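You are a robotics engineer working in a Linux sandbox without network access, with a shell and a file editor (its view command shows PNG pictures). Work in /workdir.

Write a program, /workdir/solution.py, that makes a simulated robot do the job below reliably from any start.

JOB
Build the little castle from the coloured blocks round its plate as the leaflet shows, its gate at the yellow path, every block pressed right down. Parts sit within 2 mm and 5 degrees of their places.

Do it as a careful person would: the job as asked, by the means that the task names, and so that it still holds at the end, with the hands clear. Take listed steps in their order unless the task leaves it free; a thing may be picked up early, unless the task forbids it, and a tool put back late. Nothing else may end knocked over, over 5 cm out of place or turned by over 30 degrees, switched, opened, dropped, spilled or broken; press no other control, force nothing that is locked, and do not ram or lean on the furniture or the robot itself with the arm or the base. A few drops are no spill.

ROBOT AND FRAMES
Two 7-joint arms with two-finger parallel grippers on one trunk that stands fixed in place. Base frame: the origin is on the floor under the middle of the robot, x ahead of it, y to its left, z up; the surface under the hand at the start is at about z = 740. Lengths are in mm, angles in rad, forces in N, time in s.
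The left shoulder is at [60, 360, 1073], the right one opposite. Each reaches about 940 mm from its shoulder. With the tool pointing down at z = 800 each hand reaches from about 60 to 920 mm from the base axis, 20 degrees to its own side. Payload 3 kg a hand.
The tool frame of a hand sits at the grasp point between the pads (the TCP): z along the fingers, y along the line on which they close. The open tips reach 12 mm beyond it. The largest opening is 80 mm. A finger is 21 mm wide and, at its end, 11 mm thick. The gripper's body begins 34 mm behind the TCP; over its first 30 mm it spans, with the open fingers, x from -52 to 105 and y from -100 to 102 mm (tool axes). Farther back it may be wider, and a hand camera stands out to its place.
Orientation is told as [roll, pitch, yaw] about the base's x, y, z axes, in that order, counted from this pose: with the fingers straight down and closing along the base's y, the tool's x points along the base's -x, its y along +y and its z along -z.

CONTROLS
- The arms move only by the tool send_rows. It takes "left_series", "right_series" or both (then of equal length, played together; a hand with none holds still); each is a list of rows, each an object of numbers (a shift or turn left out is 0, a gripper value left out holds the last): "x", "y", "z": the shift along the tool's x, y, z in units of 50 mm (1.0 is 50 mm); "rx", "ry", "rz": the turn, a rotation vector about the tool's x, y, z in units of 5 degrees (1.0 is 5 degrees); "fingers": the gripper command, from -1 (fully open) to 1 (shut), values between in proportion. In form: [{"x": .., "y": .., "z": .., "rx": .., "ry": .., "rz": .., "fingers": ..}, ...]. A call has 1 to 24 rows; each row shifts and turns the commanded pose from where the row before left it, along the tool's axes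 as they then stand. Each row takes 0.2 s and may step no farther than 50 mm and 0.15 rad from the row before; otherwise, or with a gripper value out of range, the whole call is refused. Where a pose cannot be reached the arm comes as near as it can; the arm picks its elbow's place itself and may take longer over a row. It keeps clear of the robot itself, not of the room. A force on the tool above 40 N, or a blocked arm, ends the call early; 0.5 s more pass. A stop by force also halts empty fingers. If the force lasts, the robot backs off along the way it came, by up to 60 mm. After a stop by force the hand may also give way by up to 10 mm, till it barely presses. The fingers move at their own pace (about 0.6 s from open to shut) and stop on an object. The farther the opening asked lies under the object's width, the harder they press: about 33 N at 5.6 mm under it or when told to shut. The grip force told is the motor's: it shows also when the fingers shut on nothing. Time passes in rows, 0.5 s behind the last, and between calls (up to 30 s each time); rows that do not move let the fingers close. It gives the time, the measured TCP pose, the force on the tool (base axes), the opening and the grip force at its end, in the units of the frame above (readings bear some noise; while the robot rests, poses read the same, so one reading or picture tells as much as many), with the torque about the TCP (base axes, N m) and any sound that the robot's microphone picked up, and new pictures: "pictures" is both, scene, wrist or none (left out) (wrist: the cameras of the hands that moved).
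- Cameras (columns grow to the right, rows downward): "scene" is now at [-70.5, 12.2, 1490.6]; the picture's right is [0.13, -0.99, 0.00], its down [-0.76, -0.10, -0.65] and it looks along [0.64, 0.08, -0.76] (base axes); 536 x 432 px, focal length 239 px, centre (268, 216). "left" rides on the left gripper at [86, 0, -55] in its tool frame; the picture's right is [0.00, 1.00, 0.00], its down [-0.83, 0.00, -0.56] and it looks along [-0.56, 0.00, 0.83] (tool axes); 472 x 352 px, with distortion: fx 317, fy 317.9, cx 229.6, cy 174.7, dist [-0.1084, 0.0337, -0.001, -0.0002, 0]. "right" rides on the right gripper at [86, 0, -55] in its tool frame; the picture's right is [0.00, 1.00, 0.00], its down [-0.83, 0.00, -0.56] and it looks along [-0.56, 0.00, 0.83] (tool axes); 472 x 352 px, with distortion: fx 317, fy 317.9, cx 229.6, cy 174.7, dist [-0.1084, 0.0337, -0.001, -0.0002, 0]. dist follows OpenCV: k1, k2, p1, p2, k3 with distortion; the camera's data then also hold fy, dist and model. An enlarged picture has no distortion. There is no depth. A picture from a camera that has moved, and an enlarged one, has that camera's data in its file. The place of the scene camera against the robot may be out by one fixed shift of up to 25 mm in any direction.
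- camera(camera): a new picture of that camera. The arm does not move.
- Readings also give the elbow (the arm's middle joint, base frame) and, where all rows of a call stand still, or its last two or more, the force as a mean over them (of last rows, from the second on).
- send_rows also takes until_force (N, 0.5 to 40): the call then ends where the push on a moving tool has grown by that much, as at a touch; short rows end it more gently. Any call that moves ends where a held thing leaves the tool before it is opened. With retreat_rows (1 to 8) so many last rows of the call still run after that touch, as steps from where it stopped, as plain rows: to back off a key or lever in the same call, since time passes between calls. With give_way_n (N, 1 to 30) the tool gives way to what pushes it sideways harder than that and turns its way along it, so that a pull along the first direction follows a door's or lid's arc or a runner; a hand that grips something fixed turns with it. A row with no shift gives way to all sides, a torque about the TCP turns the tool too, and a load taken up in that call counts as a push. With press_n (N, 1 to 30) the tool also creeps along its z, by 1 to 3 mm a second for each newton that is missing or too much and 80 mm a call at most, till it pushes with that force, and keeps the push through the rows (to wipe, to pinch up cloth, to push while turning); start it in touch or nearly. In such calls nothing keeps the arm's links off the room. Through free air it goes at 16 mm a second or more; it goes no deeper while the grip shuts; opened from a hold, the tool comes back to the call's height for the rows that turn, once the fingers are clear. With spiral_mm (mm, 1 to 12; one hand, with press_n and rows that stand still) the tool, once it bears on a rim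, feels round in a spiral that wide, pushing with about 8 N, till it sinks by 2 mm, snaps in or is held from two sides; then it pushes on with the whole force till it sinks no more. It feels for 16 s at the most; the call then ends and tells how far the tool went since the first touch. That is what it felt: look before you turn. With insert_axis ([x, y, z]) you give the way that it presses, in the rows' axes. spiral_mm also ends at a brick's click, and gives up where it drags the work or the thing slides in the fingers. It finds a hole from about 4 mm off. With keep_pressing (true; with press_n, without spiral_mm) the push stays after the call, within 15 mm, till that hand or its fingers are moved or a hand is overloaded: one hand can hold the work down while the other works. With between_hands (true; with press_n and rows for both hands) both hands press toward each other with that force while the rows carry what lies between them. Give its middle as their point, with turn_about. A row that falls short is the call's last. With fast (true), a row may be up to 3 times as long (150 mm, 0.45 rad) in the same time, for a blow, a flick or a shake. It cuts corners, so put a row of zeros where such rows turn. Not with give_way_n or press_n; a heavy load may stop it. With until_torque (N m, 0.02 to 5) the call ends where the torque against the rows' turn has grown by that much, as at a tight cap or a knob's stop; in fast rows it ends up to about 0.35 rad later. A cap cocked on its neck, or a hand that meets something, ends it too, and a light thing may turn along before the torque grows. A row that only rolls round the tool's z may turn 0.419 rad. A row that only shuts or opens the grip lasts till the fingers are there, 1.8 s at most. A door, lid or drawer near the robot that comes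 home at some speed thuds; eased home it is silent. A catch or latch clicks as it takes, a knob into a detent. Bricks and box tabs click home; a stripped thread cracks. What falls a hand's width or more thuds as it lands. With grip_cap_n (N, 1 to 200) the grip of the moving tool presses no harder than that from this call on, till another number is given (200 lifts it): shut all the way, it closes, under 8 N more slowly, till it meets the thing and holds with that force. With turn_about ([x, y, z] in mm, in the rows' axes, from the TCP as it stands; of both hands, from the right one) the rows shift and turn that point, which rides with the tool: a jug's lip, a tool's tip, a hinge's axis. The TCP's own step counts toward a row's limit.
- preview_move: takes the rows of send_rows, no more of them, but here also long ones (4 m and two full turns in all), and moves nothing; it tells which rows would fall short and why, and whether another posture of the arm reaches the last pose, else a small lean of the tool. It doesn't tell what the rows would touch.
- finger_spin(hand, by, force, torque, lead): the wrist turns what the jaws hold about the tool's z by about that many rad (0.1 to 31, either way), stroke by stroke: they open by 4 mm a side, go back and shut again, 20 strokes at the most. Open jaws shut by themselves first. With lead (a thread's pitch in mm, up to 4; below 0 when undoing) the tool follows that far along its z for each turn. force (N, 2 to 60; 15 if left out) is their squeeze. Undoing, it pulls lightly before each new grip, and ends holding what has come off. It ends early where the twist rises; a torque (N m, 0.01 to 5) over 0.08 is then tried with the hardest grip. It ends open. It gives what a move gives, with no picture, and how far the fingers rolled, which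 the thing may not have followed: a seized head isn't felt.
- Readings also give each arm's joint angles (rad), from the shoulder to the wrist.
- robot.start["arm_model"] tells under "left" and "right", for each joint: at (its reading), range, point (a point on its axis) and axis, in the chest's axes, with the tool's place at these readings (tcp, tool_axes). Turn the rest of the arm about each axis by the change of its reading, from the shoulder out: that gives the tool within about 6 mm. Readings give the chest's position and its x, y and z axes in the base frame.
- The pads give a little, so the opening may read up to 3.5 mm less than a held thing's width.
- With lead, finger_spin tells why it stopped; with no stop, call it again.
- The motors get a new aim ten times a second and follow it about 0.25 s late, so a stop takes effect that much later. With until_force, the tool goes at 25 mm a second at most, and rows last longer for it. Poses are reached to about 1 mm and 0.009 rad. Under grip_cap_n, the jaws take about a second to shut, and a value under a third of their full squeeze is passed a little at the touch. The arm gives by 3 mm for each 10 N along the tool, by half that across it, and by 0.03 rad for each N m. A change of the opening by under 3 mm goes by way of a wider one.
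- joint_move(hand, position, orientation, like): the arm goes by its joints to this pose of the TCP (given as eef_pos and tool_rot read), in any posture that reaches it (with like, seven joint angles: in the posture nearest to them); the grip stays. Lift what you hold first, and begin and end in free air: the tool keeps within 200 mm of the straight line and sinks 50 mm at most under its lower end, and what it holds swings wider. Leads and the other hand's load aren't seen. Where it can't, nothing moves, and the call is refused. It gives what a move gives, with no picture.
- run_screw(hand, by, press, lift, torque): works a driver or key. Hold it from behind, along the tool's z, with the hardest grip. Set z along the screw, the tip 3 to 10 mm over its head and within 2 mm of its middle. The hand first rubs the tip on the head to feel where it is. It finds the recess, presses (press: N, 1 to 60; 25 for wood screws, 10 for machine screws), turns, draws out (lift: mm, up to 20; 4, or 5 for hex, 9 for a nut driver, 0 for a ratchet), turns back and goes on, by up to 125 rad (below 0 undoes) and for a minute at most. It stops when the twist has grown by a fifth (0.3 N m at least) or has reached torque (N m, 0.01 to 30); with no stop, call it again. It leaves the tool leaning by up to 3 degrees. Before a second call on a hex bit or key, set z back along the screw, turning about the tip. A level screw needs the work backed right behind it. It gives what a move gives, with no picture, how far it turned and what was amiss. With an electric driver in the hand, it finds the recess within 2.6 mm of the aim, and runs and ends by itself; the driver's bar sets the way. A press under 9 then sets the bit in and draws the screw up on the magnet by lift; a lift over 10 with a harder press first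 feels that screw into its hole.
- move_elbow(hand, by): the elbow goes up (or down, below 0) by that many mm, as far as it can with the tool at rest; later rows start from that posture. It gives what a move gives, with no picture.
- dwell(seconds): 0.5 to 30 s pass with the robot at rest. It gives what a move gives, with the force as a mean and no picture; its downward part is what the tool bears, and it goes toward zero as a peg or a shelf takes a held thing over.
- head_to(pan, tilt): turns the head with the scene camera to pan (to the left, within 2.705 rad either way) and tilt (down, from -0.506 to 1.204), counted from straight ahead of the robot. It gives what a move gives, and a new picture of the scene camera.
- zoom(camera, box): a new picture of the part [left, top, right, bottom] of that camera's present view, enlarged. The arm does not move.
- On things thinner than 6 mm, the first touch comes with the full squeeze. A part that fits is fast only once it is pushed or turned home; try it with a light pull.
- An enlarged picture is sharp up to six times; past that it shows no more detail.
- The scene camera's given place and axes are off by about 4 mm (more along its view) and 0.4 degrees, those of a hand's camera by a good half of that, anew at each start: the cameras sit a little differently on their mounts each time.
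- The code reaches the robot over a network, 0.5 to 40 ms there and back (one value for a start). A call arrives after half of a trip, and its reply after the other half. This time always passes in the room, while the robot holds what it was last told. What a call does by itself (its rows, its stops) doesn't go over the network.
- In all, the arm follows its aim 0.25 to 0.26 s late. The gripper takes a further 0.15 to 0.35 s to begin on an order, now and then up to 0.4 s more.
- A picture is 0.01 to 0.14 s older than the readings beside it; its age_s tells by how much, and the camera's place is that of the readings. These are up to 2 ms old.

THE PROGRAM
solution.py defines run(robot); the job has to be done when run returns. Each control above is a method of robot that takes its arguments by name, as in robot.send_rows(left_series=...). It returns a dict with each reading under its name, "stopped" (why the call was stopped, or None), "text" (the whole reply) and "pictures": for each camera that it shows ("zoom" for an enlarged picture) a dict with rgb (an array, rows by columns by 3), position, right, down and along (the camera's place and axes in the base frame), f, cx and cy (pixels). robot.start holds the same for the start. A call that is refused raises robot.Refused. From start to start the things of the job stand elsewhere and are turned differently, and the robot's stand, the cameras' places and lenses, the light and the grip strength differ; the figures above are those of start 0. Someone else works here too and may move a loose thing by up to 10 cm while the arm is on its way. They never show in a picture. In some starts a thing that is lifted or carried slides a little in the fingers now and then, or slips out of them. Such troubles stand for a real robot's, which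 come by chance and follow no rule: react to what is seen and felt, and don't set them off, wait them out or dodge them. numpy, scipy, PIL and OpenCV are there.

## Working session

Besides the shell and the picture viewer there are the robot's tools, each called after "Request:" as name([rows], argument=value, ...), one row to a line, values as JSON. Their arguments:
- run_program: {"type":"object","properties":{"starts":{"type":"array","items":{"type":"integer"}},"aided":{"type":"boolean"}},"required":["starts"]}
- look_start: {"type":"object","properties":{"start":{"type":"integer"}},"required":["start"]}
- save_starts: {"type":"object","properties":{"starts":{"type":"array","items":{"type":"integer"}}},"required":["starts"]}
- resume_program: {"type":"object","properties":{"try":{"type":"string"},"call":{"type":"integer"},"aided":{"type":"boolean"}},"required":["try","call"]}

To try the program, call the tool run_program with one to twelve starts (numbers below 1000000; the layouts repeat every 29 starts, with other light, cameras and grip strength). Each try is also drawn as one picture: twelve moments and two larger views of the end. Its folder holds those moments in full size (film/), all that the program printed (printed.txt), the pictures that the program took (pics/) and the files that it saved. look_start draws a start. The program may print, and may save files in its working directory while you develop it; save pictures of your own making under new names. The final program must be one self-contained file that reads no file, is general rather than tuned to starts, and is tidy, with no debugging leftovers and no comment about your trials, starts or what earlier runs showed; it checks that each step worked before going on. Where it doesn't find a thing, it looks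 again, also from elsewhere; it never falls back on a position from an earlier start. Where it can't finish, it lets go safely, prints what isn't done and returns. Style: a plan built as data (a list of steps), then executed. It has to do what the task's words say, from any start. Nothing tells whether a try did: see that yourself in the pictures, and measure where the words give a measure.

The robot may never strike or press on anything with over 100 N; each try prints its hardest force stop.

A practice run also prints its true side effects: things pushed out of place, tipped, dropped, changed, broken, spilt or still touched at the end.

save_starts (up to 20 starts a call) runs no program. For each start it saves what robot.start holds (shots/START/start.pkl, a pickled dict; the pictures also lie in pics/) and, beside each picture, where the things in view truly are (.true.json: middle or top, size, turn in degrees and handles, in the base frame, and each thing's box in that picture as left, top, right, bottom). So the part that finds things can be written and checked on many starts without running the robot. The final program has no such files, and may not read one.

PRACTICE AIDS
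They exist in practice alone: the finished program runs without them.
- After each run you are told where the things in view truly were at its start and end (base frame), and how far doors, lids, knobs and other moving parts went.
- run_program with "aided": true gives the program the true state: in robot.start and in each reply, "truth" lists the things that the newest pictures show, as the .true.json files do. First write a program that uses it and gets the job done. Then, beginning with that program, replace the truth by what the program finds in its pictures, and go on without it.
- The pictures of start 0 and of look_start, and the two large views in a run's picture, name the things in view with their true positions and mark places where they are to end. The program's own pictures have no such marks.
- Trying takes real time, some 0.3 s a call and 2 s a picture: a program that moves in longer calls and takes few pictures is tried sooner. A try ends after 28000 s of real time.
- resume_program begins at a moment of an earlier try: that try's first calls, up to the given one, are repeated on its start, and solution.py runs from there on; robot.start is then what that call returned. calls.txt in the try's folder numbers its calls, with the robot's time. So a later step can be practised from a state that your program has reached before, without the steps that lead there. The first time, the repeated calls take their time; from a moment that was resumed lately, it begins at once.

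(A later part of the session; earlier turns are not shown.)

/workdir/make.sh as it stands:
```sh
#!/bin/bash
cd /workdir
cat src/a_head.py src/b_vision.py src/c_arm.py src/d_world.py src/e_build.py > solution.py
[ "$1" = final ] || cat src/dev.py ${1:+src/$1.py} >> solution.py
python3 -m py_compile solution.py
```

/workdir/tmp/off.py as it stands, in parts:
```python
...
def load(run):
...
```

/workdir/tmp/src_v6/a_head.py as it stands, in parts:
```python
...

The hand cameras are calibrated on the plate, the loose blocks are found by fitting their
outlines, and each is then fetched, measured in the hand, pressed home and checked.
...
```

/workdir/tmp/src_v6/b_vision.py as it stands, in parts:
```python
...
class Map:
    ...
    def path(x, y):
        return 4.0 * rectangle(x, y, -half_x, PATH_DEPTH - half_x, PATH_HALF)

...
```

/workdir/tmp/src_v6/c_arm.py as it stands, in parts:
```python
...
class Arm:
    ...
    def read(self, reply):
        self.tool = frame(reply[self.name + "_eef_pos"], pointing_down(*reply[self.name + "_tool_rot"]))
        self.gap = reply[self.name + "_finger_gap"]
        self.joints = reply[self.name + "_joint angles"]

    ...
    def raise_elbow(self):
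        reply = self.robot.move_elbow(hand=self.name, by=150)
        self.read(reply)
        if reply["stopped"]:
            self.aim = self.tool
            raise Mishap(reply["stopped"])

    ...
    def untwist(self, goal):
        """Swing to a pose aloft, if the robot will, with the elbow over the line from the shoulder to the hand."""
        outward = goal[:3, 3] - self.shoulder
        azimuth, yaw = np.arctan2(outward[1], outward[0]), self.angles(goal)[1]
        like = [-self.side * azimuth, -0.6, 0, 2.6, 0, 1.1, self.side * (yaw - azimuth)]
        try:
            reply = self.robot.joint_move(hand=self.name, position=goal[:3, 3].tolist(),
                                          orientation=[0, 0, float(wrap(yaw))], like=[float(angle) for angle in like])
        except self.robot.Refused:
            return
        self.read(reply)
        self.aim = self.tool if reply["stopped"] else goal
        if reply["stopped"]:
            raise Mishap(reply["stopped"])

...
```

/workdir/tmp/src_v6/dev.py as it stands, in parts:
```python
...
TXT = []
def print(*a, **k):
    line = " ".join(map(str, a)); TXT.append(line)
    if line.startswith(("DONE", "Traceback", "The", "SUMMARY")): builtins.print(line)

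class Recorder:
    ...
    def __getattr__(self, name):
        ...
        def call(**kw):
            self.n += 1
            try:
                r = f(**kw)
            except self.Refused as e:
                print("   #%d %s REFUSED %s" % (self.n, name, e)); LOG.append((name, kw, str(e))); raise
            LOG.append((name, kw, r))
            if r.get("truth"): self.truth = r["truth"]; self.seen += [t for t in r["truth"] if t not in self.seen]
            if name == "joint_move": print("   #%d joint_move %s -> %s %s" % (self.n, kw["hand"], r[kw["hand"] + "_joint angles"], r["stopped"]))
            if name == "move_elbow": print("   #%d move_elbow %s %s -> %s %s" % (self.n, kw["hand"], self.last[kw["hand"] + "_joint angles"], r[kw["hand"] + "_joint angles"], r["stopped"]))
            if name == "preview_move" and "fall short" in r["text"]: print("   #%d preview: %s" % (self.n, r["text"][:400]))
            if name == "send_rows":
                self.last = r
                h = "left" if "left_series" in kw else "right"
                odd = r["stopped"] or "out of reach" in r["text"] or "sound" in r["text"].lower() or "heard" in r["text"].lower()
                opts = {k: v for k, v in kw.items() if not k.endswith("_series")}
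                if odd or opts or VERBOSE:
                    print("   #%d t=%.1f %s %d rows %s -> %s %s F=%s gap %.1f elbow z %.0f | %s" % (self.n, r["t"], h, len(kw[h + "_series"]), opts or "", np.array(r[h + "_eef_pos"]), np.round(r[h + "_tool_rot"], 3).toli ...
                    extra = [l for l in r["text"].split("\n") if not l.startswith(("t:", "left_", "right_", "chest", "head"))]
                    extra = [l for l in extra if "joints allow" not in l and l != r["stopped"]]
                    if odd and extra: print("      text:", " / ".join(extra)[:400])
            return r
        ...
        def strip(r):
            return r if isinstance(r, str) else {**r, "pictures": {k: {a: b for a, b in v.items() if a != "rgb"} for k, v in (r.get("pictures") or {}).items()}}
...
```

View /workdir/tmp/m.png

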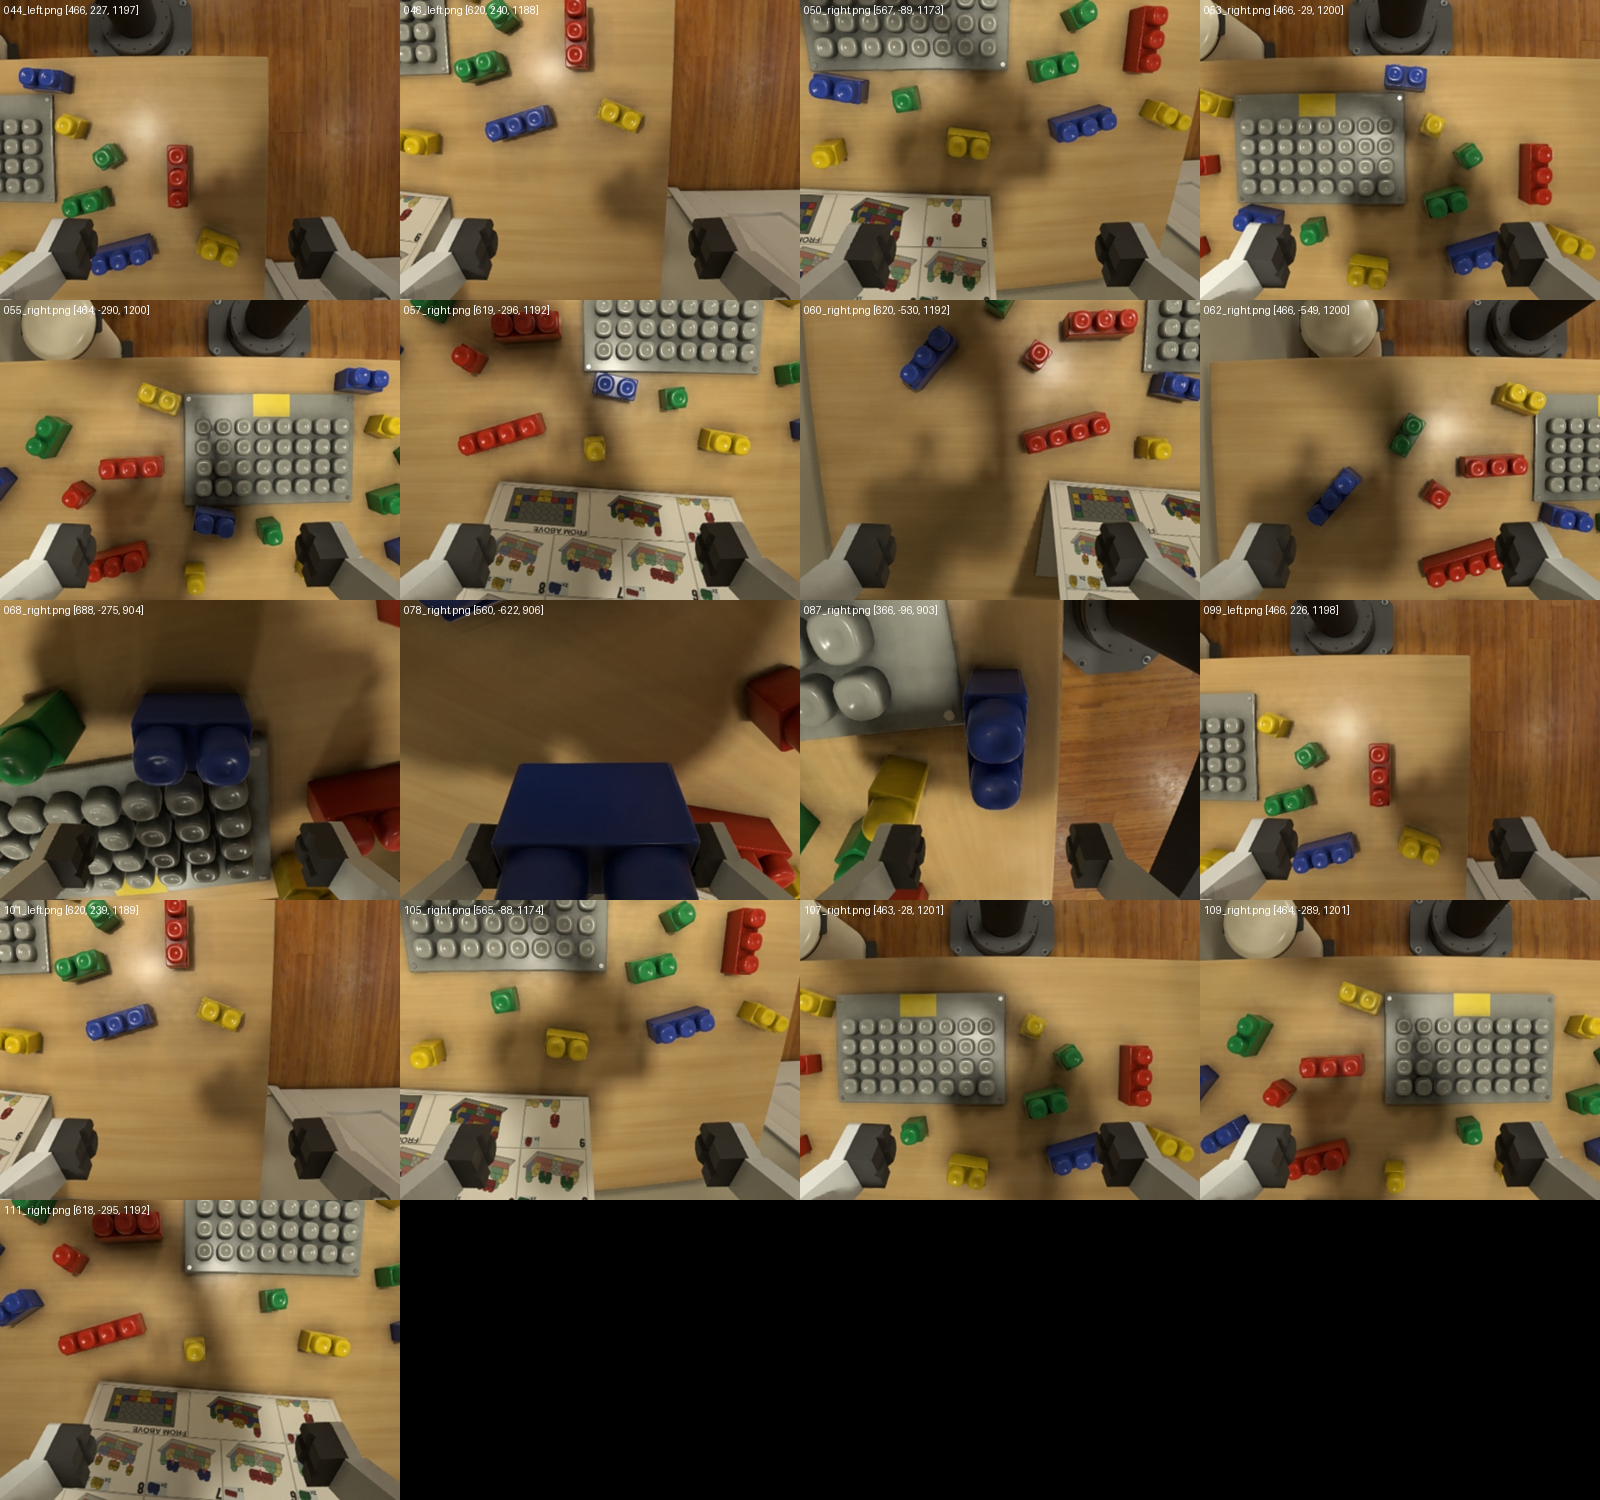

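```bash
cd /workdir; cat > src/stopper.py <<'E'

VERBOSE = True
_fill = fill
_fh = free_hand
def free_hand(site, arm):
    if any(l.startswith("Step") for l in TXT):
        print("table", site.table.reshape(-1, 2).round().tolist())
        raise KeyboardInterruptX()
    return _fh(site, arm)
class KeyboardInterruptX(Exception): pass
E
./make.sh stopper; sed -n 330,541p src/b_vision.py
```

```text
    sights = []
    for hand, album in enumerate(albums):
        for picture in album:
            def relative(values, tool=picture.tool, hand=hand):
                return inverse(tool @ mount_of(values, hand)) @ plate_of(values)
            sights += [Sight(picture, PLATE_SHAPE, relative, [GREY], [WOOD]),
                       Sight(picture, PATH_SHAPE, relative, PATH_GUISES, [GREY])]
    spreads = [10, 10, 0.1, 0.1] + ([1] * 3 + [0.003] * 3) * len(albums)
    values, agreeing = fit(np.zeros(len(spreads)), spreads, sights, (14, 9, 5, 3, 2, 2))
    if agreeing < 60 * len(sights) or min(map(len, albums)) < 2:
        raise Mishap("the plate's outline is not clear in the hands' pictures")
    return plate_of(values), [mount_of(values, hand) for hand in range(len(albums))]


def find_leaflet(pictures, plate):
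    """The pose of the leaflet, from its pale lower edge behind the plate."""
    grid = Map(plate[:2, 3] + (PLATE_HALF[0], -600), plate[:2, 3] + (650, 600), 4.0)
    views = [grid.labels(picture, TABLE_Z + 2) for picture in pictures]
    pale, wood = (sum(1.0 * (labels == label) for labels in views) for label in BACKGROUND[::-1])
    layer = (pale - 2 * wood) / (pale + 2 * wood + 0.5)

    def edge(x, y):
        return 2.0 * rectangle(x, y, 0, 30, LEAFLET_HALF) - rectangle(x, y, -30, 30, LEAFLET_HALF + 30)

    x, y, yaw = grid.search([layer], [edge], 250, heading(plate) + np.radians(np.arange(-40, 41, 2)))
    pose = level(x, y, TABLE_Z + 2, yaw)
    pose_of = sliding(pose, pose[:3, 3])
    sights = [Sight(picture, LEAFLET_SHAPE, lambda values, view=inverse(picture.camera): view @ pose_of(values),
                    [GREY], [WOOD]) for picture in pictures if picture.shows(pose[:3, 3], -100)]
    values, agreeing = fit(np.zeros(3), (10, 10, 0.1), sights, (10, 6, 3))
    return pose_of(values) if agreeing > 60 else None


def find_table(pictures, grid, things):
    """The outline of as much of the table's top as the pictures show: the wood that the things stand on."""
    points = grid.points(TABLE_Z)
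    near = things.distance(points.reshape(-1, 3)).reshape(grid.x.shape) < 25
    wood = np.array([grid.labels(picture, TABLE_Z) == WOOD for picture in pictures])
    redness = np.array([sample(picture.chroma, picture.project(points))[..., 0] for picture in pictures])
    alike = wood & (np.abs(redness - np.median(redness[wood & near])) < 0.14)
    parts = ndimage.label(ndimage.binary_opening(2 * alike.sum(0) > wood.sum(0), np.ones((7, 7))))[0]
    return cv2.convexHull(points[near | np.isin(parts, parts[near & (parts > 0)])][:, :2].astype(np.float32))


def resting(studs):
    """The ways in which a block can rest on the table: upright, on either end, on either side, upside down."""
    middle, quarter = frame((0, 0, -COURSE / 2)), np.pi / 2
    return [frame((0, 0, TABLE_Z))] + [
        frame((0, 0, TABLE_Z + height), turn(way * quarter * np.array(axis))) @ middle
        for height, axis in ((half_length(studs), (0, 1, 0)), (WIDTH / 2, (1, 0, 0))) for way in (1, -1)
    ] + [frame((0, 0, TABLE_Z + HEIGHT), turn((np.pi, 0, 0)))]


def best_views(pictures, point):
    def slant(picture):
        ray = point - picture.camera[:3, 3]
        return np.linalg.norm(ray) ** 2 / -ray[2]
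    return sorted((picture for picture in pictures if picture.shows(point)), key=slant)[:4]


def settle(block, pictures, reaches, others):
    """The block, slid on the table to where its outline suits the pictures."""
    return fit_block(block, sliding(block.pose, block.centre()), (8, 8, 0.3), pictures, reaches, others)[0]


def identify(grid, patch, window, colour, pictures, others):
    """The upright block that best explains a patch of footprint, if any does."""
    views = best_views(pictures, grid.points(TABLE_Z + 25)[patch].mean(0))
    trials = []
    for studs in sorted({slot.studs for slot in PLAN if slot.colour == colour}):
        def footprint(x, y, half=half_length(studs)):
            return rectangle(x, y, -half, half, WIDTH / 2)

        x, y, yaw = grid.search([2.0 * patch - 1], [footprint], 72, np.radians(np.arange(0, 180, 7.5)), window)
        for offset in np.radians((0, 30, 60) if studs == 1 else (0,)):
            block = settle(Block(colour, studs, level(x, y, TABLE_Z, yaw + offset)), views, (8, 6, 4, 3, 2), others)
            trials.append((match(block, views, others), block))
    agreement, block = max(trials, key=lambda trial: trial[0].gain)
    return block if agreement.fill > 0.8 and agreement.spill < 0.5 and agreement.seen > 600 else None


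def find_blocks(pictures, grid, fixed, built):
    """The blocks that stand on the table, found where all views agree that a column is filled with one colour."""
    votes = np.zeros((UNSEEN + 1, *grid.x.shape))
    for picture in pictures:
        castle = np.zeros(picture.labels.shape, bool)
        for block in built:
            castle |= picture.silhouette(block.shape, block.pose)
        bleached = grown(np.isin(picture.labels, list(COLOURS)), 3) & (picture.labels <= GREY)
        labels = np.where(grown(castle, 2) | bleached, UNSEEN, picture.labels).astype(np.uint8)
        for height in (30, 34, 38):
            shown = sample(labels, picture.project(grid.points(TABLE_Z + height)))
            votes += shown == np.arange(UNSEEN + 1)[:, None, None]
    free = fixed.distance(grid.points(TABLE_Z + 5).reshape(-1, 3)).reshape(grid.x.shape) > 0
    leading = votes[RED:UNSEEN].argmax(0) + RED
    blocks = []
    for colour in COLOURS:
        filled = free & (leading == colour) & (votes[colour] >= 2) & (votes[colour] > 3 * (votes[WOOD] + votes[GREY]))
        while True:
            filled = cv2.morphologyEx(filled.astype(np.uint8), cv2.MORPH_OPEN, np.ones((3, 3), np.uint8))
            count, parts, stats, _ = cv2.connectedComponentsWithStats(filled, connectivity=4)
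            if count < 2 or stats[1:, cv2.CC_STAT_AREA].max() * grid.cell ** 2 < 350:
                break
            largest = 1 + stats[1:, cv2.CC_STAT_AREA].argmax()
            left, top, width, height = stats[largest, :4]
            window = np.s_[max(top - 25, 0):top + height + 25, max(left - 25, 0):left + width + 25]
            patch = parts == largest
            block = identify(grid, patch, window, colour, pictures, blocks + built)
            if block is not None:
                covered = Boxes(block.boxes()).distance(grid.points(TABLE_Z + 27)[patch]) < 7
                if covered.any():
                    blocks.append(block)
                    patch[patch] = covered
            filled[patch] = 0
    return blocks


def unexplained(picture, known, margin=3):
    """A picture's labels without what the known things, each a (shape, pose, colours), account for."""
    hidden = grown(np.isin(picture.labels, list(COLOURS)), 2) & (picture.labels <= GREY)
    for shape, pose, colours in known:
        hidden |= grown(picture.silhouette(shape, pose), margin) & np.isin(picture.labels, [*colours, *BACKGROUND])
    return np.where(hidden, UNSEEN, picture.labels).astype(np.uint8)


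def evidence(grid, heights, colour, pictures, known):
    """For each cell at each height, the votes for an unknown thing of that colour, less those against it."""
    worth = np.zeros(UNSEEN + 1, np.float32)
    worth[colour], worth[list(BACKGROUND)] = 1, -2
    votes = np.zeros((*grid.x.shape, len(heights)), np.float32)
    for picture in pictures:
        image = worth[unexplained(picture, known)]
        for layer, height in enumerate(heights):
            votes[..., layer] += sample(image, picture.project(grid.points(height)), outside=0)
    return votes


def spot_stray(grid, colour, pictures, known):
    """Roughly where an unknown thing of this colour lies, at whatever height; None if nowhere."""
    heights = np.arange(TABLE_Z + 4, TABLE_Z + 260, grid.cell)
    votes = evidence(grid, heights, colour, pictures, known)
    votes = ndimage.uniform_filter(votes, int(12 // grid.cell) * 2 + 1, mode="constant", cval=-1)
    best = np.unravel_index(votes.argmax(), votes.shape)
    if votes[best] < 0.8:
        return None
    parts = ndimage.label(votes > 0.6 * votes[best])[0]
    cells = np.argwhere(parts == parts[best]).mean(0)
    return np.r_[grid.low, heights[0]] + grid.cell * cells


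def rough_poses(studs, point, colour, pictures, known, fixed):
    """Poses, all different, in which a block lies best within what the pictures show near a point."""
    grid = Map(point[:2] - 130, point[:2] + 130, 4.0)
    heights = point[2] + np.arange(-130, 130, grid.cell)
    votes = evidence(grid, heights, colour, pictures, known)
    for layer, height in enumerate(heights):
        votes[..., layer][fixed.distance(grid.points(height).reshape(-1, 3)).reshape(grid.x.shape) < 0] = -len(pictures)
    votes = ndimage.uniform_filter(votes, 2)
    half = half_length(studs) - 3
    body = np.vstack([surface((-half, -13, 3), (half, 13, COURSE - 3), 13)]
                     + [surface((x - 6, -6, HEIGHT - 6), (x + 6, 6, HEIGHT - 6), 12) for x in stud_places(studs)])
    body = body - (0, 0, HEIGHT / 2)
    rotations = Rotation.random(4000, random_state=0).as_matrix()
    cells = np.round(body @ rotations.transpose(0, 2, 1) / grid.cell + 32.5).astype(int)
    shifts = np.array(list(itertools.product(range(-6, 7, 2), repeat=3)))
    strides = np.array([votes.shape[1] * votes.shape[2], votes.shape[2], 1])
    indices = cells @ strides
    scores = np.array([votes.ravel()[indices + shift].mean(1) for shift in shifts @ strides])
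    chosen = []
    for index in np.argsort(-scores.max(0)):
        if all(np.abs(np.diag(rotations[index].T @ other[:3, :3])).min() < 0.93 for other in chosen):
            chosen.append(frame(point + grid.cell * shifts[scores[:, index].argmax()], rotations[index]))
            if len(chosen) == 6:
                break
    return [pose @ spin((flip, 0, 0)) @ frame((0, 0, -HEIGHT / 2)) for pose in chosen for flip in (0, np.pi)]


def floating(pose, pivot):
    """Poses reached by any shift and any turn about pivot."""
    return lambda values: frame(pivot + values[:3], turn(values[3:])) @ frame(-pivot) @ pose


def fit_stray(colour, sizes, point, pictures, known, fixed, others):
    """The block, lying anyhow, that best explains the pictures of a point; None if none does."""
    screen = Boxes(boxes_of(others)) if others else None
    outside = [label for label in (*BACKGROUND, *COLOURS) if label != colour]
    maps = [unexplained(picture, known) for picture in pictures]

    def refined(block, reaches):
        pose_of = floating(block.pose, block.centre())
        sights = [Sight(picture, block.shape, lambda values, view=inverse(picture.camera): view @ pose_of(values),
                        [colour], outside, 0, screen) for picture in pictures]
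        return block.at(pose_of(fit(np.zeros(6), (5, 5, 5, 0.15, 0.15, 0.15), sights, reaches)[0]))

    def gain(block):
        total = 0.0
        for picture, labels in zip(pictures, maps):
            inside = labels[picture.silhouette(block.shape, block.pose)]
            total += ((inside == colour).sum() - (inside <= GREY).sum()) / picture.scale(point) ** 2
        return total

    trials = [refined(Block(colour, studs, pose), (9, 7, 5, 3))
              for studs in sizes for pose in rough_poses(studs, point, colour, pictures, known, fixed)]
    block = max((refined(block, (4, 3, 2, 2)) for block in sorted(trials, key=gain)[-4:]), key=gain)
    for rest in resting(block.studs):
        if rest[2, :3] @ block.pose[2, :3] > 0.99 and abs(block.at(rest).centre()[2] - block.centre()[2]) < 3.5:
            pose = level(0, 0, 0, heading(block.pose @ inverse(rest))) @ rest
            block = block.at(frame((block.centre() - block.at(pose).centre()) * (1, 1, 0)) @ pose)
            block = settle(block, pictures, (3, 2), others)
    agreement = match(block, pictures, others)
    block.examined = True
    return block if agreement.fill > 0.8 and agreement.seen > 600 else None
```

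Request:
run_program(starts=[646], aided=true)

```text
start 646: the program ran to its end; ended at 1006 s after 522 calls; force stops 0; side effects: none; picture: runs/035_start646/film.png
truly, at the start (base frame, mm): three-stud castle block middle [663.0, 111.0, 769.0], turned -74.0 degrees; three-stud castle block middle [563.0, -650.0, 769.0], turned -42.0 degrees; three-stud castle block middle [515.0, -391.0, 769.0], turned -87.0 degrees; three-stud castle block middle [530.0, 204.0, 769.0], turned 0.0 degrees; two-stud castle block middle [407.0, -345.0, 769.0], turned -110.0 degrees; two-stud castle block middle [693.0, -76.0, 769.0], turned -99.0 degrees; one-stud castle block middle [500.0, 90.0, 769.0], turned -57.0 degrees; one-stud castle block middle [623.0, -166.0, 769.0], turned -82.0 degrees; two-stud castle block middle [575.0, 53.0, 769.0], turned -75.0 degrees; two-stud castle block middle [465.0, -531.0, 769.0], turned -32.0 degrees; four-stud castle block middle [678.0, -437.0, 769.0], turned -75.0 degrees; two-stud castle block middle [375.0, -12.0, 769.0], turned -96.0 degrees; two-stud castle block middle [605.0, -259.0, 769.0], turned -101.0 degrees; one-stud castle block middle [702.0, -290.0, 769.0], turned -87.0 degrees; one-stud castle block middle [451.0, 31.0, 769.0], turned -113.0 degrees; two-stud castle block middle [651.0, 269.0, 769.0], turned -111.0 degrees
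truly, at the end (base frame, mm): three-stud castle block middle [517.0, -44.0, 778.0], turned 0.0 degrees; three-stud castle block middle [517.0, -275.0, 778.0], turned 0.0 degrees; three-stud castle block middle [451.0, -242.0, 778.0], turned -90.0 degrees; three-stud castle block middle [451.0, -77.0, 778.0], turned -90.0 degrees; two-stud castle block middle [467.0, -275.0, 818.0], turned -180.0 degrees; two-stud castle block middle [451.0, -160.0, 898.0], turned -90.0 degrees; one-stud castle block middle [550.0, -44.0, 818.0], turned 0.0 degrees; one-stud castle block middle [550.0, -275.0, 818.0], turned -90.0 degrees; two-stud castle block middle [451.0, -94.0, 818.0], turned -90.0 degrees; two-stud castle block middle [451.0, -226.0, 818.0], turned 90.0 degrees; four-stud castle block middle [451.0, -160.0, 858.0], turned -90.0 degrees; two-stud castle block middle [451.0, -259.0, 858.0], turned -90.0 degrees; two-stud castle block middle [451.0, -61.0, 858.0], turned 90.0 degrees; one-stud castle block middle [451.0, -275.0, 898.0], turned 0.0 degrees; one-stud castle block middle [451.0, -44.0, 898.0], turned 0.0 degrees; two-stud castle block middle [467.0, -44.0, 818.0], turned -180.0 degrees
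SUMMARY mishaps 0, not done 0
DONE calls 522 sim 1006 s real 1220 s cpu 117 s
```

```bash
cd /workdir; grep -n "" runs/035_start646/dev.txt | sed -n '/survey/,$p' | sed -n 17,60p | cut -c1-260
```

```text
51:      yellow1 c=[ 702.7 -289.7  769. ] yaw 92.9
52:      yellow1 c=[451.2  30.5 769. ] yaw -112.6
53: #48 RELAY 11.9s right blue2 c=[ 606.2 -258.7  769. ] yaw 79.9 grasp [ 0.  -0.  35.5] lean 0/0 open 80 -> blue2 c=[ 635.1 -579.9  769. ] yaw -60.0
54:   #49 t=136.6 right 24 rows  -> [ 574.5 -355.8  935.4] [0.169, -0.072, 1.979] F=[-0.2  0.  -0.1] gap 79.8 elbow z 1369 | 
55:   #50 t=140.1 right 15 rows  -> [ 605.9 -260.   849.7] [0.002, -0.004, 2.96] F=[ 0.6 -1.1 -0.5] gap 79.8 elbow z 1330 | 
56:  #51 confirm blue2 c=[ 605.4 -258.7  769. ] yaw 79.3 moved [-0.8  0.   0. ] fill 1.00 spill 0.01 | truth two-s d=[0.4 0.3 0. ] dyaw 0.3 tilt 0
57:   #52 t=141.2 right 2 rows  -> [ 604.7 -259.7  824.9] [0.002, -0.004, 2.958] F=[0.4 0.4 0.6] gap 79.8 elbow z 1318 | 
58:   #53 t=142.1 right 2 rows  -> [ 604.8 -258.8  825.1] [0.002, -0.004, 2.96] F=[-0.3 -0.3 -0.5] gap 79.8 elbow z 1318 | 
59:   #54 t=144.6 right 10 rows {'until_force': 6} -> [ 605.6 -258.2  775.4] [0.002, -0.004, 2.96] F=[-0.2 -0.7  0. ] gap 79.8 elbow z 1288 | 
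60:   #55 t=146.4 right 1 rows  -> [ 605.6 -258.3  775.3] [0.002, -0.003, 2.955] F=[ 0.5 -0.7  0.5] gap 65.1 elbow z 1290 | 
61:   #56 t=147.8 right 4 rows  -> [ 606.  -258.3  850.6] [0.002, -0.003, 2.955] F=[-0.1  0.2  0.7] gap 65.1 elbow z 1328 | 
62:   #57 t=148.9 right 2 rows  -> [ 606.2 -258.6  879.6] [0.004, -0.005, 2.953] F=[ 0.4 -0.4  0.4] gap 65.1 elbow z 1339 | 
63:   #58 t=154.4 right 24 rows  -> [ 632.6 -562.7  880.1] [0.0, -0.002, 0.663] F=[0.8 0.6 1. ] gap 65.1 elbow z 1325 | 
64:   #59 t=155.7 right 4 rows  -> [ 633.9 -581.2  879.8] [0.0, -0.003, 0.522] F=[0.1 0.9 0. ] gap 65.1 elbow z 1325 | 
65:   #60 t=156.6 right 2 rows  -> [ 635.1 -581.   850.6] [0.0, -0.004, 0.524] F=[ 0.6 -0.3 -0.4] gap 65.1 elbow z 1310 | 
66:  #61 load True shift [ 0.29  0.   -0.07] pitch -0.1 | truth two-s d=[-0.  -0.1  0.4] dyaw 0.0 tilt 0
67:   #62 t=158.2 right 2 rows  -> [ 635.1 -581.   825. ] [0.0, -0.004, 0.524] F=[-0.5  0.5  0.4] gap 65.1 elbow z 1297 | 
68:   #63 t=162.3 right 24 rows {'until_force': 4} -> [ 634.5 -581.1  775.4] [0.0, -0.004, 0.524] F=[ 0.6 -0.2 -0.3] gap 65.1 elbow z 1270 | stopped in row 18 (right hand): touch
69:  #63 release blue2 c=[ 634.4 -581.2  769.2] yaw -60.0
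70:   #64 t=163.4 right 1 rows  -> [ 634.7 -580.3  775.3] [0.005, 0.005, 0.524] F=[0.2 0.2 0.2] gap 77.1 elbow z 1273 | 
71:   #65 t=164.7 right 4 rows  -> [ 634.2 -580.1  849.8] [0.003, 0.002, 0.524] F=[-0.8  0.   0. ] gap 77.1 elbow z 1309 | 
72: #66 RELAY 8.7s right blue2 c=[375.9 -12.2 769. ] yaw 83.9 grasp [-0.   0.  35.5] lean 0/0 open 56 -> blue2 c=[ 755.1 -579.9  769. ] yaw -30.0
73:   #67 t=179.4 right 22 rows  -> [376.6 -12.  850.7] [0.007, 0.006, 1.461] F=[-0.5 -0.8 -0.1] gap 56.1 elbow z 1365 | 
74:  #68 confirm blue2 c=[375.9 -12.3 769. ] yaw 84.6 moved [-0.  -0.1  0. ] fill 1.00 spill 0.00 | truth two-s d=[ 0.9 -0.3  0. ] dyaw 0.6 tilt 0
75:   #69 t=180.5 right 2 rows  -> [376.3 -12.  825.4] [0.007, 0.005, 1.477] F=[0.5 0.1 0.7] gap 56.1 elbow z 1351 | 
76:   #70 t=183.0 right 10 rows {'until_force': 6} -> [375.8 -12.6 775.3] [0.009, 0.005, 1.477] F=[-0.1 -0.1  1. ] gap 56.1 elbow z 1325 | 
77:   #71 t=184.4 right 1 rows  -> [375.7 -12.6 775.3] [0.009, 0.005, 1.477] F=[-0.6 -0.1 -0.2] gap 32.5 elbow z 1325 | 
78:   #72 t=185.7 right 4 rows  -> [377.  -12.5 850.4] [0.009, 0.005, 1.477] F=[ 0.3  0.3 -0.1] gap 32.5 elbow z 1364 | 
79:   #73 t=187.3 right 3 rows  -> [362.9 -27.2 880.6] [0.007, 0.005, 1.477] F=[ 0.   0.1 -1. ] gap 32.5 elbow z 1383 | 
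80:   #74 t=192.4 right 23 rows  -> [ 697.8 -562.4  879.4] [-0.002, 0.0, -0.52] F=[-0.3 -0.4  0.8] gap 32.5 elbow z 1291 | 
81:   #75 t=193.7 right 4 rows  -> [ 754.4 -580.6  848.8] [-0.002, 0.002, -0.52] F=[-0.1  0.1  0.3] gap 32.5 elbow z 1231 | 
82:  #76 load True shift [-0.32  0.    0.44] pitch 0.5 | truth two-s d=[-0.1  0.1 -0.9] dyaw 0.2 tilt 1
83:   #77 t=195.1 right 2 rows  -> [ 754.3 -580.1  824.9] [-0.006, -0.007, -0.52] F=[-0.1  0.3  0.4] gap 32.5 elbow z 1216 | 
84:   #78 t=199.3 right 24 rows {'until_force': 4} -> [ 754.7 -581.   775.5] [-0.006, -0.007, -0.52] F=[ 0.6 -0.2  0.5] gap 32.5 elbow z 1189 | stopped in row 18 (right hand): touch
85:  #78 release blue2 c=[ 755.2 -581.3  768.8] yaw -29.8
86:   #79 t=200.8 right 1 rows  -> [ 754.8 -581.1  775.4] [-0.006, -0.007, -0.52] F=[ 0.9 -0.7 -0.3] gap 44.6 elbow z 1189 | 
87:   #80 t=202.1 right 4 rows  -> [ 755.6 -580.2  850.2] [-0.006, -0.007, -0.52] F=[0.2 0.6 0.7] gap 44.6 elbow z 1227 | 
88:   #81 t=224.4 right 18 rows  -> [ 321.1 -478.5 1070.7] [-0.002, 0.002, -0.005] F=[-0.4  0.   0.6] gap 79.9 elbow z 1338 | 
89: #82 RELAY 17.5s left yellow1 c=[451.2  30.5 769. ] yaw -112.6 grasp [-0.   0.  35.5] lean 0/0 open 56 -> yellow1 c=[635.1 -19.9 769. ] yaw -60.0
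90:   #83 t=229.9 left 23 rows  -> [451.6  30.8 850.8] [0.002, 0.003, -1.962] F=[-0.8  0.2  0.3] gap 55.8 elbow z 1352 | 
91:  #84 confirm yellow1 c=[450.6  30.7 769. ] yaw -113.0 moved [-0.5  0.2  0. ] fill 1.00 spill 0.00 | truth one-s d=[-0.4 -0.3  0. ] dyaw -0.0 tilt 0
92:   #85 t=231.0 left 2 rows  -> [450.8  30.7 825.6] [0.001, 0.004, -1.972] F=[-0.3  0.5  0.9] gap 55.8 elbow z 1340 | 
93:   #86 t=233.5 left 10 rows {'until_force': 6} -> [450.6  31.4 775.7] [0.001, 0.004, -1.971] F=[ 0.3 -0.4  0. ] gap 55.8 elbow z 1313 | 
94:   #87 t=234.6 left 1 rows  -> [450.6  31.4 775.8] [0.001, 0.004, -1.971] F=[0.1 0.1 0.2] gap 32.3 elbow z 1313 | 
```

```bash
cd /workdir; cat > solution.py <<'E'
def run(robot):
    print(robot.start["text"])
    for t in robot.start.get("truth", []): print(t)
    r = robot.camera(camera="scene")
    r = robot.camera(camera="right")
    for t in r.get("truth", []): print(t)
E
```

```text
(no output)
```

Request:
resume_program(try="034_start646", call=73, aided=true)

```text
start 646: the program ran to its end; ended at 188 s after 2 calls; force stops 0; side effects: none; picture: runs/036_start646/film.png
truly, at the start (base frame, mm): three-stud castle block middle [663.0, 111.0, 769.0], turned -74.0 degrees; three-stud castle block middle [563.0, -650.0, 769.0], turned -42.0 degrees; three-stud castle block middle [515.0, -391.0, 769.0], turned -87.0 degrees; three-stud castle block middle [530.0, 204.0, 769.0], turned 0.0 degrees; two-stud castle block middle [407.0, -345.0, 769.0], turned -110.0 degrees; two-stud castle block middle [693.0, -76.0, 769.0], turned -99.0 degrees; one-stud castle block middle [500.0, 90.0, 769.0], turned -57.0 degrees; one-stud castle block middle [623.0, -166.0, 769.0], turned -82.0 degrees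; two-stud castle block middle [575.0, 53.0, 769.0], turned -75.0 degrees; two-stud castle block middle [465.0, -531.0, 769.0], turned -32.0 degrees; four-stud castle block middle [678.0, -437.0, 769.0], turned -75.0 degrees; two-stud castle block middle [375.0, -12.0, 769.0], turned -96.0 degrees; two-stud castle block middle [605.0, -259.0, 769.0], turned -101.0 degrees; one-stud castle block middle [702.0, -290.0, 769.0], turned -87.0 degrees; one-stud castle block middle [451.0, 31.0, 769.0], turned -113.0 degrees; two-stud castle block middle [651.0, 269.0, 769.0], turned -111.0 degrees
truly, at the end (base frame, mm): three-stud castle block middle [663.0, 111.0, 769.0], turned -74.0 degrees; three-stud castle block middle [563.0, -650.0, 769.0], turned -42.0 degrees; three-stud castle block middle [515.0, -391.0, 769.0], turned -87.0 degrees; three-stud castle block middle [530.0, 204.0, 769.0], turned 0.0 degrees; two-stud castle block middle [407.0, -345.0, 769.0], turned -110.0 degrees; two-stud castle block middle [693.0, -76.0, 769.0], turned -99.0 degrees; one-stud castle block middle [500.0, 90.0, 769.0], turned -57.0 degrees; one-stud castle block middle [623.0, -166.0, 769.0], turned -82.0 degrees; two-stud castle block middle [575.0, 53.0, 769.0], turned -75.0 degrees; two-stud castle block middle [465.0, -531.0, 769.0], turned -32.0 degrees; four-stud castle block middle [678.0, -437.0, 769.0], turned -75.0 degrees; two-stud castle block middle [479.0, -9.0, 772.0], turned -76.0 degrees; two-stud castle block middle [634.0, -581.0, 769.0], turned 120.0 degrees; one-stud castle block middle [702.0, -290.0, 769.0], turned -87.0 degrees; one-stud castle block middle [448.0, 36.0, 769.0], turned -115.0 degrees; two-stud castle block middle [651.0, 269.0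, 769.0], turned -111.0 degrees
'size': [66.0, 33.0, 58.0], 'yaw': -111.0, 'tilt': 0, 'foot_top_z': [740.0, 798.0]}
{'name': 'three-stud castle block', 'centre': [663.0, 111.0, 769.0], 'size': [99.0, 33.0, 58.0], 'yaw': -74.0, 'tilt': 0, 'foot_top_z': [740.0, 798.0]}
{'name': 'three-stud castle block', 'centre': [563.0, -650.0, 769.0], 'size': [99.0, 33.0, 58.0], 'yaw': -42.0, 'tilt': 0, 'foot_top_z': [740.0, 798.0]}
{'name': 'three-stud castle block', 'centre': [515.0, -391.0, 769.0], 'size': [99.0, 33.0, 58.0], 'yaw': -87.0, 'tilt': 0, 'foot_top_z': [740.0, 798.0]}
{'name': 'three-stud castle block', 'centre': [530.0, 204.0, 769.0], 'size': [99.0, 33.0, 58.0], 'yaw': 0.0, 'tilt': 0, 'foot_top_z': [740.0, 798.0]}
{'name': 'two-stud castle block', 'centre': [407.0, -345.0, 769.0], 'size': [66.0, 33.0, 58.0], 'yaw': -110.0, 'tilt': 0, 'foot_top_z': [740.0, 798.0]}
{'name': 'two-stud castle block', 'centre': [693.0, -76.0, 769.0], 'size': [66.0, 33.0, 58.0], 'yaw': -99.0, 'tilt': 0, 'foot_top_z': [740.0, 798.0]}
{'name': 'one-stud castle block', 'centre': [500.0, 90.0, 769.0], 'size': [33.0, 33.0, 58.0], 'yaw': -57.0, 'tilt': 0, 'foot_top_z': [740.0, 798.0]}
{'name': 'one-stud castle block', 'centre': [623.0, -166.0, 769.0], 'size': [33.0, 33.0, 58.0], 'yaw': -82.0, 'tilt': 0, 'foot_top_z': [740.0, 798.0]}
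{'name': 'two-stud castle block', 'centre': [575.0, 53.0, 769.0], 'size': [66.0, 33.0, 58.0], 'yaw': -75.0, 'tilt': 0, 'foot_top_z': [740.0, 798.0]}
{'name': 'two-stud castle block', 'centre': [465.0, -531.0, 769.0], 'size': [66.0, 33.0, 58.0], 'yaw': -32.0, 'tilt': 0, 'foot_top_z': [740.0, 798.0]}
{'name': 'four-stud castle block', 'centre': [678.0, -437.0, 769.0], 'size': [132.0, 33.0, 58.0], 'yaw': -75.0, 'tilt': 0, 'foot_top_z': [740.0, 798.0]}
{'name': 'two-stud castle block', 'centre': [479.0, -9.0, 772.0], 'size': [66.0, 33.0, 58.0], 'yaw': -76.0, 'tilt': 93, 'foot_top_z': [739.0, 806.0]}
{'name': 'two-stud castle block', 'centre': [634.0, -581.0, 769.0], 'size': [66.0, 33.0, 58.0], 'yaw': 120.0, 'tilt': 0, 'foot_top_z': [740.0, 798.0]}
{'name': 'one-stud castle block', 'centre': [702.0, -290.0, 769.0], 'size': [33.0, 33.0, 58.0], 'yaw': -87.0, 'tilt': 0, 'foot_top_z': [740.0, 798.0]}
{'name': 'one-stud castle block', 'centre': [448.0, 36.0, 769.0], 'size': [33.0, 33.0, 58.0], 'yaw': -115.0, 'tilt': 0, 'foot_top_z': [740.0, 798.0]}
{'name': 'two-stud castle block', 'centre': [651.0, 269.0, 769.0], 'size': [66.0, 33.0, 58.0], 'yaw': -111.0, 'tilt': 0, 'foot_top_z': [740.0, 798.0]}
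```

```bash
cd /workdir; head -22 runs/036_start646/printed.txt | cut -c1-250; cat runs/036_start646/calls.txt | tail -5; ls runs/036_start646/pics | tail; ./make.sh final
```

```text
t: 187.9
left_eef_pos: [321.2, 480.0, 1070.4]
left_tool_rot: [-0.003, 0.002, 0.004]
left_force: [0.7, 0.3, 0.0]
left_ft_torque: [0.04, 0.06, 0.04]
left_finger_gap: 80.0
left_finger_force: 0.0
left_joint angles: [-0.471, -0.871, 0.035, 2.812, 0.031, 1.204, -0.459]
left_elbow: [-105.5, 272.1, 1337.6]
right_eef_pos: [617.0, -131.3, 876.5]
right_tool_rot: [-0.005, 0.003, 0.054]
right_force: [0.2, -0.1, 0.0]
right_ft_torque: [-0.02, 0.09, 0.04]
right_finger_gap: 0.2
right_finger_force: 16.8
right_joint angles: [0.206, 0.433, 0.188, 2.021, -0.129, 0.702, 0.424]
right_elbow: [259.4, -303.8, 1323.7]
right joints allow a turn about the tool's z of: [2.269, -4.538]
chest position: [0.9, -0.1, 1072.9]
chest axes: [[1.0, 0.0, -0.0008], [0.0, 1.0, 0.0001], [0.0008, -0.0001, 1.0]]
head pan, tilt: [0.0, 0.869]
stopped in row 17 (right hand): the held thing left the tool; the commanded pose is now the measured one
71 183.0 s send_rows
72 184.2 s send_rows
73 187.9 s send_rows
74 187.9 s camera
75 188.0 s camera
096_scene.json
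096_scene.png
097_right.json
097_right.png
```

```bash
cd /workdir; cat > tmp/slips.py <<'E'
import pickle, glob, sys, numpy as np
sys.path.insert(0,'/workdir')
from solution import *
np.set_printoptions(precision=0,suppress=True)
nruns=0;n=0
for d in sorted(glob.glob('runs/*/log.pkl')):
    try: log=pickle.load(open(d,'rb'))
    except Exception as e: continue
    if len(log)<300: continue
    nruns+=1
    txt=open(d.replace('log.pkl','dev.txt')).read().split('\n')
    plate=[l for l in txt if l.startswith('calibrate')]
    pl=plate[0].split('plate [')[1].split(']')[0].split()[:2] if plate else '??'
    last=log[0][2]
    for i,(name,kw,r) in enumerate(log):
        if isinstance(r,str): continue
        if name=='send_rows' and r['stopped'] and 'left the tool' in r['stopped']:
            h='left' if 'left_series' in kw else 'right'
            rows=kw[h+'_series']
            # the previous line with DROP?
            near=[l for l in txt if 'DROP' in l and abs(int(l.split('#')[1].split()[0])-i)<3]
            if near: last=r; continue
            stray=None
            for l in txt:
                if ' stray ' in l and l.strip().startswith('#') and i<int(l.split('#')[1].split()[0])<i+90: stray=l.split('views')[1].split('|')[0]; break
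            n+=1
            print(d.split('/')[1],i,'pl',*pl,'from',np.array(last[h+'_eef_pos']),'at',np.array(r[h+'_eef_pos']),r['stopped'].split('(')[0][11:],'of',len(rows),'->',stray and stray[:52])
        if name in('send_rows','joint_move','move_elbow'): last=r
print(nruns,n)
E
python3 tmp/slips.py
```

```text
015_start11 248 pl 588.28 -59.81 from [ 776. -161.  850.] at [ 651. -176.  897.] row 7  of 7 -> None
016_start0 145 pl 488.22 39.83 from [456. 479. 881.] at [454. 283. 881.] row 14  of 24 -> None
016_start0 378 pl 488.22 39.83 from [ 727. -179.  852.] at [ 727. -180.  852.] row 1  of 2 -> None
016_start11 103 pl 588.3 -59.69 from [730. 172. 851.] at [730. 172. 851.] row 1  of 2 -> None
016_start11 533 pl 588.3 -59.69 from [848. 272. 852.] at [669.  81. 931.] row 11  of 16 -> None
016_start18 415 pl 438.27 -59.9 from [435. 161. 920.] at [434. 159. 920.] row 2  of 7 -> None
016_start18 471 pl 438.27 -59.9 from [636. -50. 849.] at [636. -52. 971.] row 5  of 5 -> None
019_start32 106 pl 488.46 -159.77 from [ 640. -607.  879.] at [ 639. -599.  880.] row 3  of 20 ->  blue3 c=[ 560.5 -524.6  756. ] yaw -141.2 tilt 90 z
020_start69 620 pl 588.4 -60.01 from [ 753. -581.  868.] at [ 752. -589.  866.] row 10  of 24 ->  yellow2 c=[911.4 257.5 769. ] yaw 48.1 
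020_start69 675 pl 588.4 -60.01 from [ 729. -586.  872.] at [ 743. -578.  877.] row 9  of 24 ->  green2 c=[ 925.4 -531.   756. ] yaw -162.6 tilt 90 
021_start102 145 pl 588.3 -9.66 from [646. 413. 880.] at [620. 316. 881.] row 8  of 17 ->  red3 c=[620.4 406.6 769. ] yaw 170.0 
021_start102 296 pl 588.3 -9.66 from [785. -96. 778.] at [785. -96. 854.] row 4  of 4 ->  green1 c=[785.9 -95.9 769. ] yaw 9.7 
030_start106 490 pl 588.42 -109.74 from [ 770. -372.  852.] at [ 770. -403.  854.] row 5  of 24 ->  yellow2 c=[735.3 -84.9 756. ] yaw -113.0 tilt 90 z=
030_start333 352 pl 538.42 -110.06 from [ 757. -317.  775.] at [ 755. -317.  851.] row 4  of 4 ->  red4 c=[ 723.7 -316.7  756. ] yaw -94.9 tilt 90 z=[
030_start422 289 pl 538.34 -59.84 from [623. 156. 924.] at [618. 148. 924.] row 3  of 8 ->  green2 c=[630.7 200.  769. ] yaw 76.4 tilt 180 z=[ 
030_start500 166 pl 488.25 -160.15 from [558. 239. 850.] at [558. 239. 850.] row 1  of 2 ->  red3 c=[570.  232.8 769. ] yaw -13.5 
030_start500 435 pl 488.25 -160.15 from [530.  80. 880.] at [523.  68. 885.] row 3  of 7 ->  blue2 c=[531.4  77.7 769. ] yaw -82.5 
032_start447 458 pl 588.32 -59.52 from [660. 285. 850.] at [554.  64. 974.] row 11  of 11 ->  yellow1 c=[582.6 124.4 769. ] yaw 178.9 
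032_start479 212 pl 588.17 -10.12 from [ 633. -252.  850.] at [ 633. -252.  850.] row 1  of 2 ->  red3 c=[ 658.  -242.4  756. ] yaw 114.5 tilt 90 z=[
032_start587 494 pl 488.2 -159.88 from [ 621. -337.  921.] at [ 620. -338.  921.] row 1  of 9 ->  red4 c=[ 641.1 -349.1  769. ] yaw 111.2 
032_start587 557 pl 488.2 -159.88 from [529.  80. 853.] at [529.  80. 853.] row 1  of 2 ->  blue2 c=[556.7 243.3 756. ] yaw -118.4 tilt 90 z=[ 
032_start590 96 pl 588.36 -109.71 from [703.  44. 850.] at [702.  43. 850.] row 3  of 17 ->  blue3 c=[701.2  72.4 769. ] yaw 93.4 
032_start590 261 pl 588.36 -109.71 from [562.  73. 851.] at [562.  73. 881.] row 2  of 2 ->  green1 c=[562.2  69.2 769. ] yaw 43.6 
032_start591 398 pl 588.23 -59.68 from [ 597. -453.  852.] at [ 597. -453.  922.] row 4  of 4 ->  green2 c=[ 594.9 -448.3  769. ] yaw 138.0 
032_start591 630 pl 588.23 -59.68 from [ 673. -318.  919.] at [595. -79. 983.] row 11  of 15 ->  red1 c=[ 850.3 -497.2  756. ] yaw -107.4 tilt 90 z=
032_start595 327 pl 588.29 -9.98 from [ 581. -355.  775.] at [ 581. -355.  849.] row 4  of 4 ->  green2 c=[ 575. -347.  769.] yaw 156.7 
033_start610 214 pl 488.3 -9.87 from [ 634. -570.  824.] at [ 634. -570.  821.] row 2  of 24 ->  blue3 c=[ 595.1 -572.6  769. ] yaw -177.7 
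033_start621 238 pl 588.3 -59.77 from [ 545. -425.  876.] at [ 545. -425.  828.] row 15  of 24 ->  blue3 c=[ 454.4 -341.6  756. ] yaw 103.4 tilt 90 z=
033_start626 255 pl 588.41 -59.68 from [774. 179. 880.] at [665. -71. 882.] row 13  of 18 ->  blue3 c=[795.3  34.4 756. ] yaw 74.0 tilt 90 z=[ 0.
73 29
```

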